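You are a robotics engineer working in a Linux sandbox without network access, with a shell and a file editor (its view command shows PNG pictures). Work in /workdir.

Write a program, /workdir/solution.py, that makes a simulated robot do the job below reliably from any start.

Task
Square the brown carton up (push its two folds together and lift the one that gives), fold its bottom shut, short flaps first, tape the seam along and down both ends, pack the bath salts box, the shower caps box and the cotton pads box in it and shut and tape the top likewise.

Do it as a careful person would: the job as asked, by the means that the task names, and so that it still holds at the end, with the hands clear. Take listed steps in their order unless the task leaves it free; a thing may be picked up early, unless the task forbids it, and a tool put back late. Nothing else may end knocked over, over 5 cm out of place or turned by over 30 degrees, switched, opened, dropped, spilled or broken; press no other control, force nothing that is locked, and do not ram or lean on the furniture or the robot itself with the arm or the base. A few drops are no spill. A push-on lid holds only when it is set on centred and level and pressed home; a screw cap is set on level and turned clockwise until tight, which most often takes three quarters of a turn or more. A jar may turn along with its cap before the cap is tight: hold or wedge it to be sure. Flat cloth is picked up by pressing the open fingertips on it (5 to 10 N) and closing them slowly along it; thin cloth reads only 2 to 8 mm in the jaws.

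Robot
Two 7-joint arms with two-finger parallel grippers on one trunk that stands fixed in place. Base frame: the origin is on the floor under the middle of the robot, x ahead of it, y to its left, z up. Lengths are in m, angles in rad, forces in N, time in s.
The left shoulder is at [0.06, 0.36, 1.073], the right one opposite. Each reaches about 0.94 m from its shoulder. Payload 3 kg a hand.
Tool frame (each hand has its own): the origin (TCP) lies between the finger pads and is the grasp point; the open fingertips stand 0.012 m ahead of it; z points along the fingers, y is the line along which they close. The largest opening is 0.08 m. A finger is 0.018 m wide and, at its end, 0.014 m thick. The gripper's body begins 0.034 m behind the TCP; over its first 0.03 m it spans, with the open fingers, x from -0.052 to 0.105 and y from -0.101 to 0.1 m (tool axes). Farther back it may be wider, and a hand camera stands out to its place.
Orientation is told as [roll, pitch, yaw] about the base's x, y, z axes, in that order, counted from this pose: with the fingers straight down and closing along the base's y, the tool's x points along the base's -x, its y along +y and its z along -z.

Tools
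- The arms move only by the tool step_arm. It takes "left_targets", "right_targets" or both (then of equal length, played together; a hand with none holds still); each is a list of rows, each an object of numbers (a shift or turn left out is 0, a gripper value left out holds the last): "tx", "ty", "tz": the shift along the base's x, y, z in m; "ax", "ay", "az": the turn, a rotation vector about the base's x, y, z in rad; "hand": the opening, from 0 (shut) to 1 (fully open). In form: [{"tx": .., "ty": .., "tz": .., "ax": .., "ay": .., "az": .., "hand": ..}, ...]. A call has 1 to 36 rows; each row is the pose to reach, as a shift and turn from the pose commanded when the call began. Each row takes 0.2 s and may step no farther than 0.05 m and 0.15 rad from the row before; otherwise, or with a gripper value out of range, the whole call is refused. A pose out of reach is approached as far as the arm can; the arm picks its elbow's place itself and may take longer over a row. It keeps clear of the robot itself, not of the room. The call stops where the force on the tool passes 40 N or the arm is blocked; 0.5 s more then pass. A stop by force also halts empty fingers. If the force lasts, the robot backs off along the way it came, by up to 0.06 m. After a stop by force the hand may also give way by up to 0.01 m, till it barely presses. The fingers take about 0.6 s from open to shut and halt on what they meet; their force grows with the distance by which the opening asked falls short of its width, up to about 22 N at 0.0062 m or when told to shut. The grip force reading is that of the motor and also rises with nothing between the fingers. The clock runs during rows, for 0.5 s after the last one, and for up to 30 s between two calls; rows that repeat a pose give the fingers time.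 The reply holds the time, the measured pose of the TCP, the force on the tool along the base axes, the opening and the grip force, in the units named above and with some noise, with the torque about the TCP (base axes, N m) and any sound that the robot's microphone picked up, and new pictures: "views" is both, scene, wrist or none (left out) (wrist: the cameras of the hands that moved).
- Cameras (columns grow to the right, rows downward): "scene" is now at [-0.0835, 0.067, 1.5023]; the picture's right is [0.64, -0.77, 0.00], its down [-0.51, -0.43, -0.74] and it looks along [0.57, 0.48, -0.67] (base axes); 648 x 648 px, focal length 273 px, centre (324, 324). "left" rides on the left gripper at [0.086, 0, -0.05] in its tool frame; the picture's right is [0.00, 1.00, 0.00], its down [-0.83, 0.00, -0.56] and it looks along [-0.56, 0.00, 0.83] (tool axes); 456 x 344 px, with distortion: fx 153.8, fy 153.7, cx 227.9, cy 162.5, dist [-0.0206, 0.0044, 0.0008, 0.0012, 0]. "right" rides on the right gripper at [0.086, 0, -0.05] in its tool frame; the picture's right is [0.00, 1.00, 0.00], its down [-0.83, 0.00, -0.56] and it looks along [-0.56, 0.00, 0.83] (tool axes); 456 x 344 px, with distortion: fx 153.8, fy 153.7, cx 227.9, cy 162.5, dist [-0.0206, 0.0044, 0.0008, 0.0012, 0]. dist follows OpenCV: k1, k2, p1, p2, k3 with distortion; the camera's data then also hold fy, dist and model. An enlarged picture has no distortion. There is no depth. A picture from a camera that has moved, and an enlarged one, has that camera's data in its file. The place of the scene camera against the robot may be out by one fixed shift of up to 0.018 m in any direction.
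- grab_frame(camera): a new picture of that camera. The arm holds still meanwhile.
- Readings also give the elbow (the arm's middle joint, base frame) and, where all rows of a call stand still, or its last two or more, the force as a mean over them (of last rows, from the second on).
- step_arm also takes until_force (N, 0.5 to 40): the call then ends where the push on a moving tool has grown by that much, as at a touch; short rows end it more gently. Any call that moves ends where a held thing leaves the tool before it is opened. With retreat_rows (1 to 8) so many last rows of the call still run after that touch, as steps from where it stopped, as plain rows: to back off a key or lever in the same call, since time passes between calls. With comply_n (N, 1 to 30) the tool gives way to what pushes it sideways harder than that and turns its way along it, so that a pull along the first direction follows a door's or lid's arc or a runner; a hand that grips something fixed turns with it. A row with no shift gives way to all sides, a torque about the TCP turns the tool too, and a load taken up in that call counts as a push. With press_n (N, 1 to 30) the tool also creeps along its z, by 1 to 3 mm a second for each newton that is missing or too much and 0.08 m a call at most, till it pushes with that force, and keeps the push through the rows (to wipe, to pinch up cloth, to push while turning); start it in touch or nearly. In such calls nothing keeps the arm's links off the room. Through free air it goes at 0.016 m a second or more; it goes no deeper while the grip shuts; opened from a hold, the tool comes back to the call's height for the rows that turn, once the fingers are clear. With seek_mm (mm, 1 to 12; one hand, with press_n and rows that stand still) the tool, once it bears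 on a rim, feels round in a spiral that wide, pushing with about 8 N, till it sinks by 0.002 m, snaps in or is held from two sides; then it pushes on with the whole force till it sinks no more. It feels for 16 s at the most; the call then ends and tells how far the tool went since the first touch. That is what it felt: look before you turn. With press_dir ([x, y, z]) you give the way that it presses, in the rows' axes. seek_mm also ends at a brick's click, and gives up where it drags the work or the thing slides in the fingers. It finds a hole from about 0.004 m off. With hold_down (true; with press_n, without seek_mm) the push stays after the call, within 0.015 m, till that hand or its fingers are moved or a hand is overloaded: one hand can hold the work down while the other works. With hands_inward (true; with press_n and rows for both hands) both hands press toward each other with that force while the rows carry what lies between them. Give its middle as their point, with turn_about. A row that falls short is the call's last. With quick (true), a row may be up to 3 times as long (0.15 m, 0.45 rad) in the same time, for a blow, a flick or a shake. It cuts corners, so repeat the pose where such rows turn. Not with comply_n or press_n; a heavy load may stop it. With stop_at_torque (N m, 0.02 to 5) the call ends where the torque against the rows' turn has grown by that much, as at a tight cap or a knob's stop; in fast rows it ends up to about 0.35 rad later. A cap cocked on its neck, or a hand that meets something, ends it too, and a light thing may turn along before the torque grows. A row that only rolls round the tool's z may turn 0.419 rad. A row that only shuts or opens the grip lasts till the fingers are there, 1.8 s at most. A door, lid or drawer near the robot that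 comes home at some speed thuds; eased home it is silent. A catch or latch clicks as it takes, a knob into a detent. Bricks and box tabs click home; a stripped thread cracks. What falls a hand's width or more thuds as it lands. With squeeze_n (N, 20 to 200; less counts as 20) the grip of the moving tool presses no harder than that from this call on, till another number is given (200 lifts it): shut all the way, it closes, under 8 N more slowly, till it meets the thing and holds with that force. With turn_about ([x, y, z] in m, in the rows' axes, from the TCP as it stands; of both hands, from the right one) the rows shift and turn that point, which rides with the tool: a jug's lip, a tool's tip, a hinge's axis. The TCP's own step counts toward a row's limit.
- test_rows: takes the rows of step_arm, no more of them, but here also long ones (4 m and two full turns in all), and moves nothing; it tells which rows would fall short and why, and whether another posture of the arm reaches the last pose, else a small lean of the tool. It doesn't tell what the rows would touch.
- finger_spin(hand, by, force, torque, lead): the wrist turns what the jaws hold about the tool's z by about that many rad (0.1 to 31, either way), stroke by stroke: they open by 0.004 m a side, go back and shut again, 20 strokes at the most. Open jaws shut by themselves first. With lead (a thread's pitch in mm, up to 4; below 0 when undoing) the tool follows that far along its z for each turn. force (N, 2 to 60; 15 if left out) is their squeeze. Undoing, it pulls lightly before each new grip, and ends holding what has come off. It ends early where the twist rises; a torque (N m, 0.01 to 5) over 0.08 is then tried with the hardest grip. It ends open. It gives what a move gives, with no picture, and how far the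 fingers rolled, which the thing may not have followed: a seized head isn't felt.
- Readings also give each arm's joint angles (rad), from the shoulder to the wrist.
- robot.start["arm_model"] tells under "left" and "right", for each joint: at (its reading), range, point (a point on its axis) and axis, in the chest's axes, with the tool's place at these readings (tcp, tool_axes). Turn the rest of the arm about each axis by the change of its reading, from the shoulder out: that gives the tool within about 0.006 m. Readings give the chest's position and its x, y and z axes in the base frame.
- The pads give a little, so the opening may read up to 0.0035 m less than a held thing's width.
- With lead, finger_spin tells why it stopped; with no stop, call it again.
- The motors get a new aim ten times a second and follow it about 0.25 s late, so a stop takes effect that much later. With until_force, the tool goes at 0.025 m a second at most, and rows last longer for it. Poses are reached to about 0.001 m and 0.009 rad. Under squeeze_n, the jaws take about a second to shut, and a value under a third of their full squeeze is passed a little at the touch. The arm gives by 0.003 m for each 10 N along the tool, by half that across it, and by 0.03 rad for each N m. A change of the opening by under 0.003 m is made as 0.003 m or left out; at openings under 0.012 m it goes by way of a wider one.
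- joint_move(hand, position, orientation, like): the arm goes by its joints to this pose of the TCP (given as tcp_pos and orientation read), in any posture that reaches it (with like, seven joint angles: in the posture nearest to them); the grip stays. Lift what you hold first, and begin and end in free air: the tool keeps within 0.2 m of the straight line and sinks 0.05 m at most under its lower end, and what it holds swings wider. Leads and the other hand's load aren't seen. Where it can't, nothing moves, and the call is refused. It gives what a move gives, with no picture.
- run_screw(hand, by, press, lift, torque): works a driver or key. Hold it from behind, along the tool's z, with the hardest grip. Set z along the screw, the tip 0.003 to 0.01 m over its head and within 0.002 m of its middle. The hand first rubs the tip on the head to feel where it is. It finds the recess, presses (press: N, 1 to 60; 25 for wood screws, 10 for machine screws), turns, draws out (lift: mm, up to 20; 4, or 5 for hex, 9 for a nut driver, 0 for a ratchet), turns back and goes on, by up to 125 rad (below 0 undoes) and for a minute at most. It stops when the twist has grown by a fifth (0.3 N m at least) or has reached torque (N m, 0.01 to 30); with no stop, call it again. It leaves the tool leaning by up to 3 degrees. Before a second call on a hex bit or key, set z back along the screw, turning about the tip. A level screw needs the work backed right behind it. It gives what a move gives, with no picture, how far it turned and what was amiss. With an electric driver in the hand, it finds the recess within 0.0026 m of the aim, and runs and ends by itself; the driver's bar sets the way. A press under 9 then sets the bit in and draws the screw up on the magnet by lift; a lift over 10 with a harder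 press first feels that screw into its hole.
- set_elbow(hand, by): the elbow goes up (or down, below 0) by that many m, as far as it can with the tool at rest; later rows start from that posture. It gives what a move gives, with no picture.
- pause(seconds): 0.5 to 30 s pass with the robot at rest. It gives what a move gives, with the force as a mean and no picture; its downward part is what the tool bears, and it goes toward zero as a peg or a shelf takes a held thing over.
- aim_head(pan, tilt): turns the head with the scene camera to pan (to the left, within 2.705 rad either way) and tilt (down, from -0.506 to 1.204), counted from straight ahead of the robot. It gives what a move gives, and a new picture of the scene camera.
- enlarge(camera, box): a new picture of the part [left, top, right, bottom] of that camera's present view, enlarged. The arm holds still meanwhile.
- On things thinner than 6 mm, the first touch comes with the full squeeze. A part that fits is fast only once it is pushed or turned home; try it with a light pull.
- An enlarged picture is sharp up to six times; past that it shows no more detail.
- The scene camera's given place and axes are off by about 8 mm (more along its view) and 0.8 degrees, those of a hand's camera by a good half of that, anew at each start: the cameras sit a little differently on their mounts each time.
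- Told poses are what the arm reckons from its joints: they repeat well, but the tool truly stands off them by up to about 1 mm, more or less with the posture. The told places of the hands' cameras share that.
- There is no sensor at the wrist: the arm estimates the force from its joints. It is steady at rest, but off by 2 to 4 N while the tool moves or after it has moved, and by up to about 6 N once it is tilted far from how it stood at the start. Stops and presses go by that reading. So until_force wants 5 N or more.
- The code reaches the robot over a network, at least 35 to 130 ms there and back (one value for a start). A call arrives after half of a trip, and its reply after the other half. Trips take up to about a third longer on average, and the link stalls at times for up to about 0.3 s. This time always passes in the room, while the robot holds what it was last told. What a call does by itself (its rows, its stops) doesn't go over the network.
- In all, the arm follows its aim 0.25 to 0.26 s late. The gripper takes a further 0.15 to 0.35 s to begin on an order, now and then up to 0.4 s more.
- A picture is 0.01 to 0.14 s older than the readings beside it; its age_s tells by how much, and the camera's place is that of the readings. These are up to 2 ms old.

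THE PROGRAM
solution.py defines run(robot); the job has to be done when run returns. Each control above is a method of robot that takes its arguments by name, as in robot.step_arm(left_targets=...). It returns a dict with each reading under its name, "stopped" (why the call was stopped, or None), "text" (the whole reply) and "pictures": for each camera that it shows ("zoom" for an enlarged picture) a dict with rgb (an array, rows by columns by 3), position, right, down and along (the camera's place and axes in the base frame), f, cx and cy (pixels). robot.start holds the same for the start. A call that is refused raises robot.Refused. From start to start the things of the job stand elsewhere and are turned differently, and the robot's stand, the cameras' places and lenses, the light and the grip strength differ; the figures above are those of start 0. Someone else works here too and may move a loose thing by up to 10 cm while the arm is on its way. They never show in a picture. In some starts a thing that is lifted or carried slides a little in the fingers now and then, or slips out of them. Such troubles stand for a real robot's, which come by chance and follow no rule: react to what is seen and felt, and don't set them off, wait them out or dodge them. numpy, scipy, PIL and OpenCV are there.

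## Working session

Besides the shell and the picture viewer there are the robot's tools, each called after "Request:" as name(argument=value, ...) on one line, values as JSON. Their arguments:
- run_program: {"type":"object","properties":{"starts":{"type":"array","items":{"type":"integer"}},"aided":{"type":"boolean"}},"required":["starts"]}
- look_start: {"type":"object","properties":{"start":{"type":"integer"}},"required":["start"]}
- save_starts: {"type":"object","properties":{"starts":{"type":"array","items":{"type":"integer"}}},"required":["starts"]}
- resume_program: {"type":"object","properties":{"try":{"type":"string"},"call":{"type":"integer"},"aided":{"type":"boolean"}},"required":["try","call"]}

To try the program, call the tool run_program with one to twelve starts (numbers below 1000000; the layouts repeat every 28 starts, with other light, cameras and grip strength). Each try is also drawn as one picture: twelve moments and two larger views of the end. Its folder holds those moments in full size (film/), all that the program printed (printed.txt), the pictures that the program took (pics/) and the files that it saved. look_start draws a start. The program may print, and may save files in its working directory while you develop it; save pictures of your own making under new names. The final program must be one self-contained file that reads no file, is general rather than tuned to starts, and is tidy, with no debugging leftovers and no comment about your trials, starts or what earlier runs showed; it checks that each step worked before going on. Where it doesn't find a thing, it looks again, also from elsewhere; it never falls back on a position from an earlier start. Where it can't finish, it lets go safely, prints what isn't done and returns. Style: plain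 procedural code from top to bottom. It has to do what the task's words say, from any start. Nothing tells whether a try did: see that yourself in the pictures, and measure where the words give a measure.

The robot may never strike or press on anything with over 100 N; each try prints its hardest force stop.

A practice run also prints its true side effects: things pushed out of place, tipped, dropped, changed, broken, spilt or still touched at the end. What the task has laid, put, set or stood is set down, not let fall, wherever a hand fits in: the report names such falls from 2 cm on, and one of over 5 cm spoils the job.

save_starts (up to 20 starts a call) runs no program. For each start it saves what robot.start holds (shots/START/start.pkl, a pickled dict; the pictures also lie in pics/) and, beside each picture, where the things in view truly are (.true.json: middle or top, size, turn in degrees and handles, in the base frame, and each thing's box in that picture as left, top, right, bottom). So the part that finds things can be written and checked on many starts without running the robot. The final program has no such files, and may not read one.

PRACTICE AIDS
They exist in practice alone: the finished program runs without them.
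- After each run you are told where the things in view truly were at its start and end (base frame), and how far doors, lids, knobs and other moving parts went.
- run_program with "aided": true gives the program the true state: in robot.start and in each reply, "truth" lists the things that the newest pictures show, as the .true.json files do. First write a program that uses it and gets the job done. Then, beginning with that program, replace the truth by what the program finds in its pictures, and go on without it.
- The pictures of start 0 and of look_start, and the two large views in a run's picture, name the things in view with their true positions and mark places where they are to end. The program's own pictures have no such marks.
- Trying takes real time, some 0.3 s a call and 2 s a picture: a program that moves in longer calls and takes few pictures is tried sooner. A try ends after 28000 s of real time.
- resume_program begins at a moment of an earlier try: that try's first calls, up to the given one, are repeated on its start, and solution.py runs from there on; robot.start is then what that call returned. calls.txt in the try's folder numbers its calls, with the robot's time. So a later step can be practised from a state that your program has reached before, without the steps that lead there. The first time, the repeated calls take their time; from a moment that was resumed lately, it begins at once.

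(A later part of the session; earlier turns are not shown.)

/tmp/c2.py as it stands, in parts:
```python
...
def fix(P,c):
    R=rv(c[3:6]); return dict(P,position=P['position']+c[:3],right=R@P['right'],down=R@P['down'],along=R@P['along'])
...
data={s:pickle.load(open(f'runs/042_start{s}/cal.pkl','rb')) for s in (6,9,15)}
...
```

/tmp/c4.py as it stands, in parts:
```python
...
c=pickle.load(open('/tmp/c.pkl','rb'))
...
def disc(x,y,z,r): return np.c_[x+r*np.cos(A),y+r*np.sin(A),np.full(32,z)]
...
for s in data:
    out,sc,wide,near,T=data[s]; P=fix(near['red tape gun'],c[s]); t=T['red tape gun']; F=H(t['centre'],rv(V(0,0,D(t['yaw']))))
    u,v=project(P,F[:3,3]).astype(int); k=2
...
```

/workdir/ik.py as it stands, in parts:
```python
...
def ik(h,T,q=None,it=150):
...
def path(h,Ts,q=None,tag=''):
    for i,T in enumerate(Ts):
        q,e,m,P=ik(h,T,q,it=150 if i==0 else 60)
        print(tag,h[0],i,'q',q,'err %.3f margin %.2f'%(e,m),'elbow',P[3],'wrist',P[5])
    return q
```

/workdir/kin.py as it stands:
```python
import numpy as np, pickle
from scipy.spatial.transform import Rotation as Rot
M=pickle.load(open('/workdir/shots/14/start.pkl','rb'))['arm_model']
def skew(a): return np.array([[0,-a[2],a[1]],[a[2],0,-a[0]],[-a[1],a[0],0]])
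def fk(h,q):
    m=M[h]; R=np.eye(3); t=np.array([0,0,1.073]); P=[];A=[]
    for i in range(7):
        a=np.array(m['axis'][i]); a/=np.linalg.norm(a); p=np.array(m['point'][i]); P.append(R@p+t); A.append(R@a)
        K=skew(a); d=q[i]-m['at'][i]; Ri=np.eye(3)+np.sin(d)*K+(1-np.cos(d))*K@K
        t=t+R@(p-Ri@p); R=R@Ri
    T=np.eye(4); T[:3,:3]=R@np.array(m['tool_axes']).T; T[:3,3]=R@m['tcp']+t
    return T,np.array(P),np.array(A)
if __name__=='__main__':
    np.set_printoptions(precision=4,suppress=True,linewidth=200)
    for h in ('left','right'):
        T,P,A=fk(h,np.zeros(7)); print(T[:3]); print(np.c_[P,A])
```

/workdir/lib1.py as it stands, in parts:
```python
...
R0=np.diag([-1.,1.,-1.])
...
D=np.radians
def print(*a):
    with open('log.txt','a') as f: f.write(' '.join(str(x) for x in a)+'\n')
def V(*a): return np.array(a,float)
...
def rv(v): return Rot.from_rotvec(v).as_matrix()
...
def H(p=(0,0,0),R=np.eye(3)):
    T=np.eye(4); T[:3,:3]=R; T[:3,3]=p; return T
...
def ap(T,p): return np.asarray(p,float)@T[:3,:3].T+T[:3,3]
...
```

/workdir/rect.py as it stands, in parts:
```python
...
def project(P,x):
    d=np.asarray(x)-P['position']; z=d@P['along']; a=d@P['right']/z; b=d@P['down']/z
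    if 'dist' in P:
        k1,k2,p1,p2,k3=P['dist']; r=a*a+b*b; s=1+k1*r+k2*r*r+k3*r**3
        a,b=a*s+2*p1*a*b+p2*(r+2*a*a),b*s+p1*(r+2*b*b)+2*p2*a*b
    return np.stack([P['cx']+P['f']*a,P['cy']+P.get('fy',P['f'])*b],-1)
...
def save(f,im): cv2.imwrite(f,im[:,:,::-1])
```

View /workdir/pics/m.png

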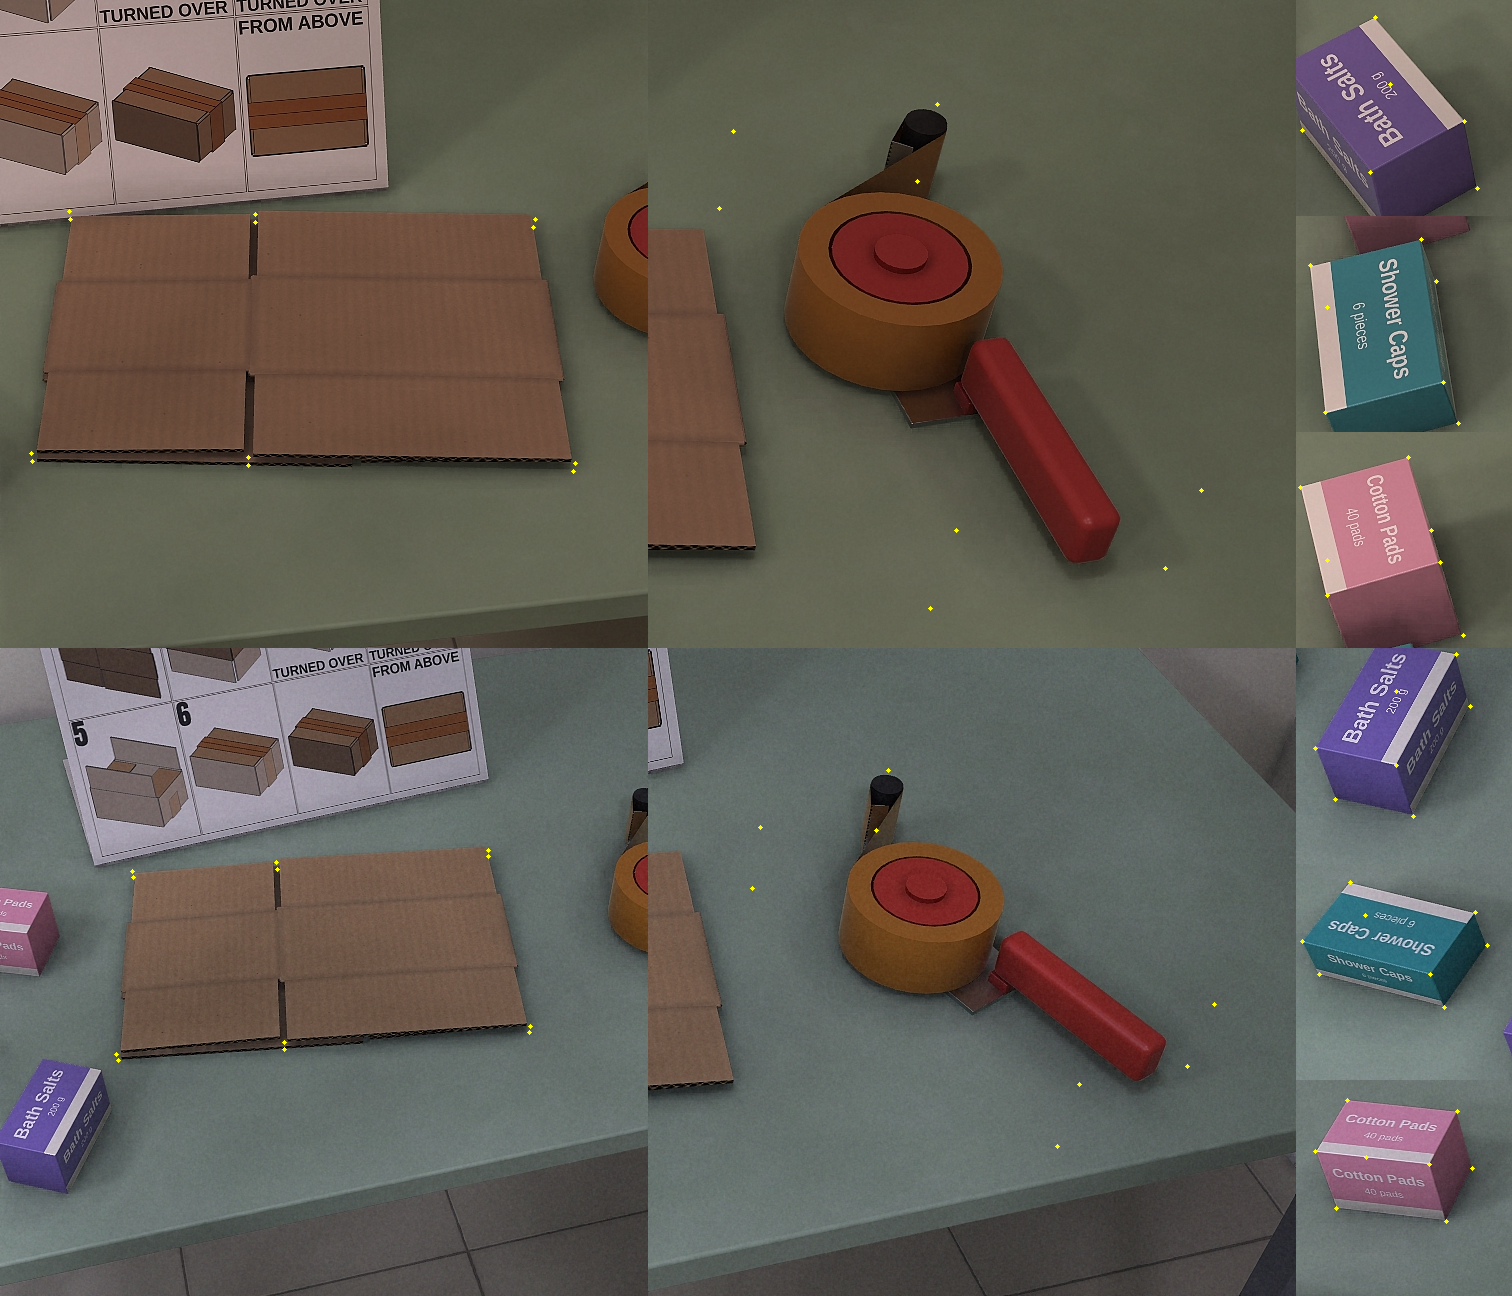

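```bash
cd /workdir && sed -i "s/^    print(\[ (x.*/    if s==6: print([x for x in T.values() if not any(k in x['name'] for k in ('flap','wall','box','gun','carton'))])/" /tmp/c4.py && python3 /tmp/c4.py && python3 -c "
from PIL import Image; i=Image.open('pics/m.png'); i.crop((0,60,1360,900)).save('pics/m.png')"; cut -c1-150 runs/012_start14/log.txt | tail -16
```

```text
[{'name': 'leaflet', 'centre': [0.913, 0.097, 0.864], 'size': [0.42, 0.193, 0.265], 'yaw': -82.0, 'tilt': 0, 'foot_top_z': [0.731, 0.996], 'n': 25}]
7 load C(0,1,1) y-91 t0 | w3.0 b:0,0,0,0 t:0,-,0,0 | L(-113,2,14) f(-22,-2,5) o32 R(253,0,17) f(22,1,1) o32
8 a6 C(0,1,1) y-91 t0 | w5.9 b:0,0,0,0 t:0,-,0,0 | L(-113,2,14) f(-22,-2,5) o32 R(252,1,25) f(23,1,1) o32
9 a12 C(0,1,1) y-91 t0 | w12.1 b:0,0,0,0 t:0,-,0,0 | L(-113,2,14) f(-19,-2,4) o32 R(250,1,39) f(20,1,1) o32
10 a20 C(0,1,1) y-91 t0 | w20.3 b:0,0,0,0 t:0,-,0,0 | L(-114,2,14) f(-13,0,3) o32 R(246,1,58) f(12,1,2) o32
11 a30 C(1,0,2) y-91 t0 | w31.6 b:0,0,0,0 t:0,-,0,0 | L(-114,1,14) f(-4,-1,0) o32 R(236,1,73) f(6,1,0) o32
12 a35 C(0,-1,16) y-91 t6 | w24.2 b:0,0,0,0 t:0,-,0,0 | L(-115,1,15) f(-3,-1,-1) o32 R(217,0,66) f(5,3,0) o32
13 a40 C(-2,0,3) y-91 t1 | w42.5 b:0,0,0,0 t:0,-,0,0 | L(-118,1,16) f(-8,0,-2) o32 R(201,1,61) f(10,2,4) o32
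15 a60 C(-2,0,6) y-91 t3 | w64.8 b:0,0,0,0 t:0,-,0,0 | L(-121,2,17) f(-10,-2,0) o32 R(170,1,92) f(9,1,10) o32
16 a78 C(0,1,8) y-91 t4 | w85.7 b:0,0,0,0 t:0,-,0,0 | L(-120,1,17) f(-6,1,-2) o32 R(135,2,105) f(5,0,20) o32
18 95 C(0,1,2) y-91 t0 | w100.1 b:0,0,0,0 t:0,-,0,0 | L(-151,0,16) f(-6,-1,1) o32 R(103,2,110) f(2,-1,22) o32
20 leftout C(0,1,1) y-91 t0 | w100.4 b:0,0,0,0 t:0,-,0,0 | L(-363,0,208) f(1,0,0) o32 R(101,2,110) f(-3,0,23) o32
21 at130 C(6,4,1) y-90 t0 | w135.0 b:0,0,0,0 t:0,-,0,0 | L(-363,-1,208) f(0,-1,-1) o32 R(45,4,100) f(6,0,26) o32
   [23 step_arm] stopped in row 3 (right hand): passed its limit at 60 N
23 at150 C(-4,3,1) y-90 t0 | w135.0 b:0,0,0,0 t:0,0,0,0 | L(-364,0,208) f(-1,-1,0) o32 R(35,6,102) f(0,-1,8) o32
25 rel C(-2,2,1) y-90 t0 | w112.8 b:0,0,0,0 t:0,0,0,0 | L(-363,0,208) f(0,-1,0) o32 R(22,0,160) f(-2,-2,3) o32
27 wait C(-2,2,1) y-90 t0 | w112.7 b:0,0,0,0 t:0,0?,0,0 | L(-363,0,208) f(0,-1,0) o32 R(23,0,160) f(-2,-2,4) o32
```

View /workdir/pics/m.png

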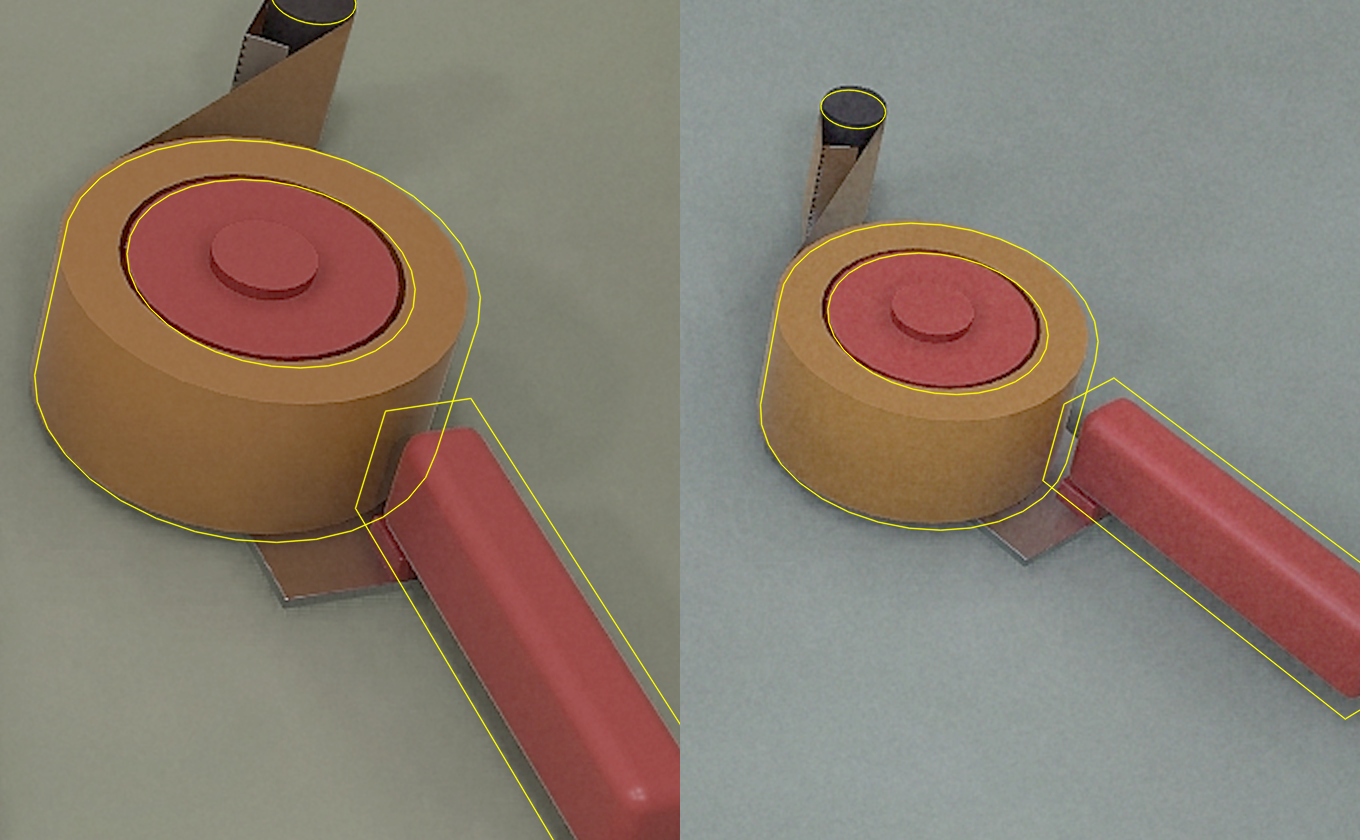

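```bash
cd /workdir && cat > /tmp/c5.py <<'E'
src=open('/tmp/c4.py').read()
exec(src[:src.index('ims=[]')])
def cover(P,parts,E):
    m=np.zeros((1296,1296),np.uint8)
    for p in parts: cv2.fillConvexPoly(m,cv2.convexHull(np.round((project(P,p)*2-.5)*16).astype(np.int32)),1,8,4)
    return cv2.mean(E,m)[0]*cv2.countNonZero(m)
Q=[]
for s in data:
    out,sc,wide,near,T=data[s]; P=fix(near['red tape gun'],c[s]); t=T['red tape gun']; F=H(t['centre'],rv(V(0,0,D(t['yaw']))))
    L=np.log(cv2.resize(cv2.GaussianBlur(P['rgb'].astype(np.float32),(0,0),.8),None,fx=2,fy=2)+3); ch=np.dstack([L[...,0]-L[...,1],L[...,2]-L[...,1]]); ch-=np.median(ch,(0,1))
    d=np.stack([np.linalg.norm(ch-p,axis=2) for p in ((0,0),(1.08,.08),(.54,-.4))]); k=d.argmin(0)
    f=lambda m:np.where(m,1,-1).astype(np.float32)
    Q.append((P,F,f(k==1),f(k>0),f((k==0)&(L[...,1]<np.median(L[...,1])-.5))))
def fit(i,shape,x0):
    x=np.array(x0,float)
    for k in range(3): x=minimize(lambda x:-sum(cover(q[0],[ap(q[1],shape(x)/1000)],q[i]) for q in Q),x,method='Nelder-Mead',options=dict(initial_simplex=np.r_[[x],x+np.eye(len(x))*2],maxfev=250)).x
    print(x.round(1))
fit(2,lambda x:disc(*x),[36,9,25,37])
fit(3,lambda x:np.r_[disc(x[0],x[1],x[2],x[3]),disc(x[0],x[1],x[2]-48,x[3])],[36,9,24,54])
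fit(2,lambda x:C*[x[0],x[1],x[2]]+[x[3],x[4],x[5]],[130,22,30,-88,-16,0])
fit(4,lambda x:disc(x[0],x[1],27,x[2]),[141,-50,12])
E
python3 /tmp/c5.py; cat ik.py; cat > /tmp/reach.py <<'E'
import sys; sys.path.insert(0,'/workdir')
from lib1 import *; from builtins import print
from ik import ik; from kin import fk,M
print(M['left']['range'])
for z in (.78,.88):
  for lean in (0,10,20,30,40):
    q=V(0,0,0,1.9,0,1.0,0); q=np.array(M['left']['at'])
    for r in np.arange(.6,1,.005):
        q,e,m,P=ik('left',H([.06+r,.36,z],rv(-Y*D(lean))@R0),q,it=30)
        if e>.001: break
    print(z,lean,round(r,3),q)
E
python3 /tmp/reach.py
```

```text
[36.7  9.5 24.7 37. ]
[37.1  8.8 24.3 54.2]
[127.4  18.   29.1 -88.7 -15.9   2.1]
[138.9 -47.8  14. ]
import numpy as np
from kin import fk,M
from scipy.spatial.transform import Rotation as Rot
np.set_printoptions(precision=2,suppress=True,linewidth=200)
def ik(h,T,q=None,it=150):
    rg=np.array(M[h]['range']); mid=rg.mean(1); half=(rg[:,1]-rg[:,0])/2
    q=np.array(M[h]['at'] if q is None else q,float)
    for k in range(it):
        C,P,A=fk(h,q); e=np.r_[T[:3,3]-C[:3,3],0.3*Rot.from_matrix(T[:3,:3]@C[:3,:3].T).as_rotvec()]
        J=np.r_[np.cross(A,C[:3,3]-P).T,0.3*A.T]
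        Ji=J.T@np.linalg.inv(J@J.T+1e-4*np.eye(6))
        m=half-abs(q-mid); g=-np.sign(q-mid)*np.clip(0.7-m,0,1)
        dq=Ji@e+(np.eye(7)-Ji@J)@g*(0.2 if k<it-10 else 0)
        dq*=min(1,0.2/max(abs(dq).max(),1e-9)); q=np.clip(q+dq,rg[:,0],rg[:,1])
    return q,np.linalg.norm(e),(half-abs(q-mid)).min(),P
def path(h,Ts,q=None,tag=''):
    for i,T in enumerate(Ts):
        q,e,m,P=ik(h,T,q,it=150 if i==0 else 60)
        print(tag,h[0],i,'q',q,'err %.3f margin %.2f'%(e,m),'elbow',P[3],'wrist',P[5])
    return q
[[-2.86234, 2.86234], [-1.72788, 1.72788], [-2.86234, 2.86234], [0.10472, 3.03687], [-2.86234, 2.86234], [-0.57596, 3.12414], [-3.64774, 2.07694]]
0.78 0 0.805 [-0.    1.41 -0.    0.5   0.    1.22 -0.  ]
0.78 10 0.84 [ 0.    1.52 -0.    0.36  0.    1.08 -0.  ]
0.78 20 0.865 [-0.    1.45  0.    0.55 -0.    0.79  0.  ]
0.78 30 0.885 [-0.    1.49  0.    0.54 -0.    0.58  0.  ]
0.78 40 0.6 [ 0.14  0.74 -0.17  2.29 -0.15 -0.58  0.21]
0.88 0 0.81 [ 0.    1.31 -0.    0.45  0.    1.38 -0.  ]
0.88 10 0.845 [-0.    1.29  0.    0.52 -0.    1.15  0.  ]
0.88 20 0.875 [-0.    1.38  0.    0.42 -0.    0.99  0.  ]
0.88 30 0.9 [-0.01  1.36  0.01  0.54 -0.02  0.72  0.  ]
0.88 40 0.92 [-0.    1.51  0.    0.34 -0.    0.59  0.  ]
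```

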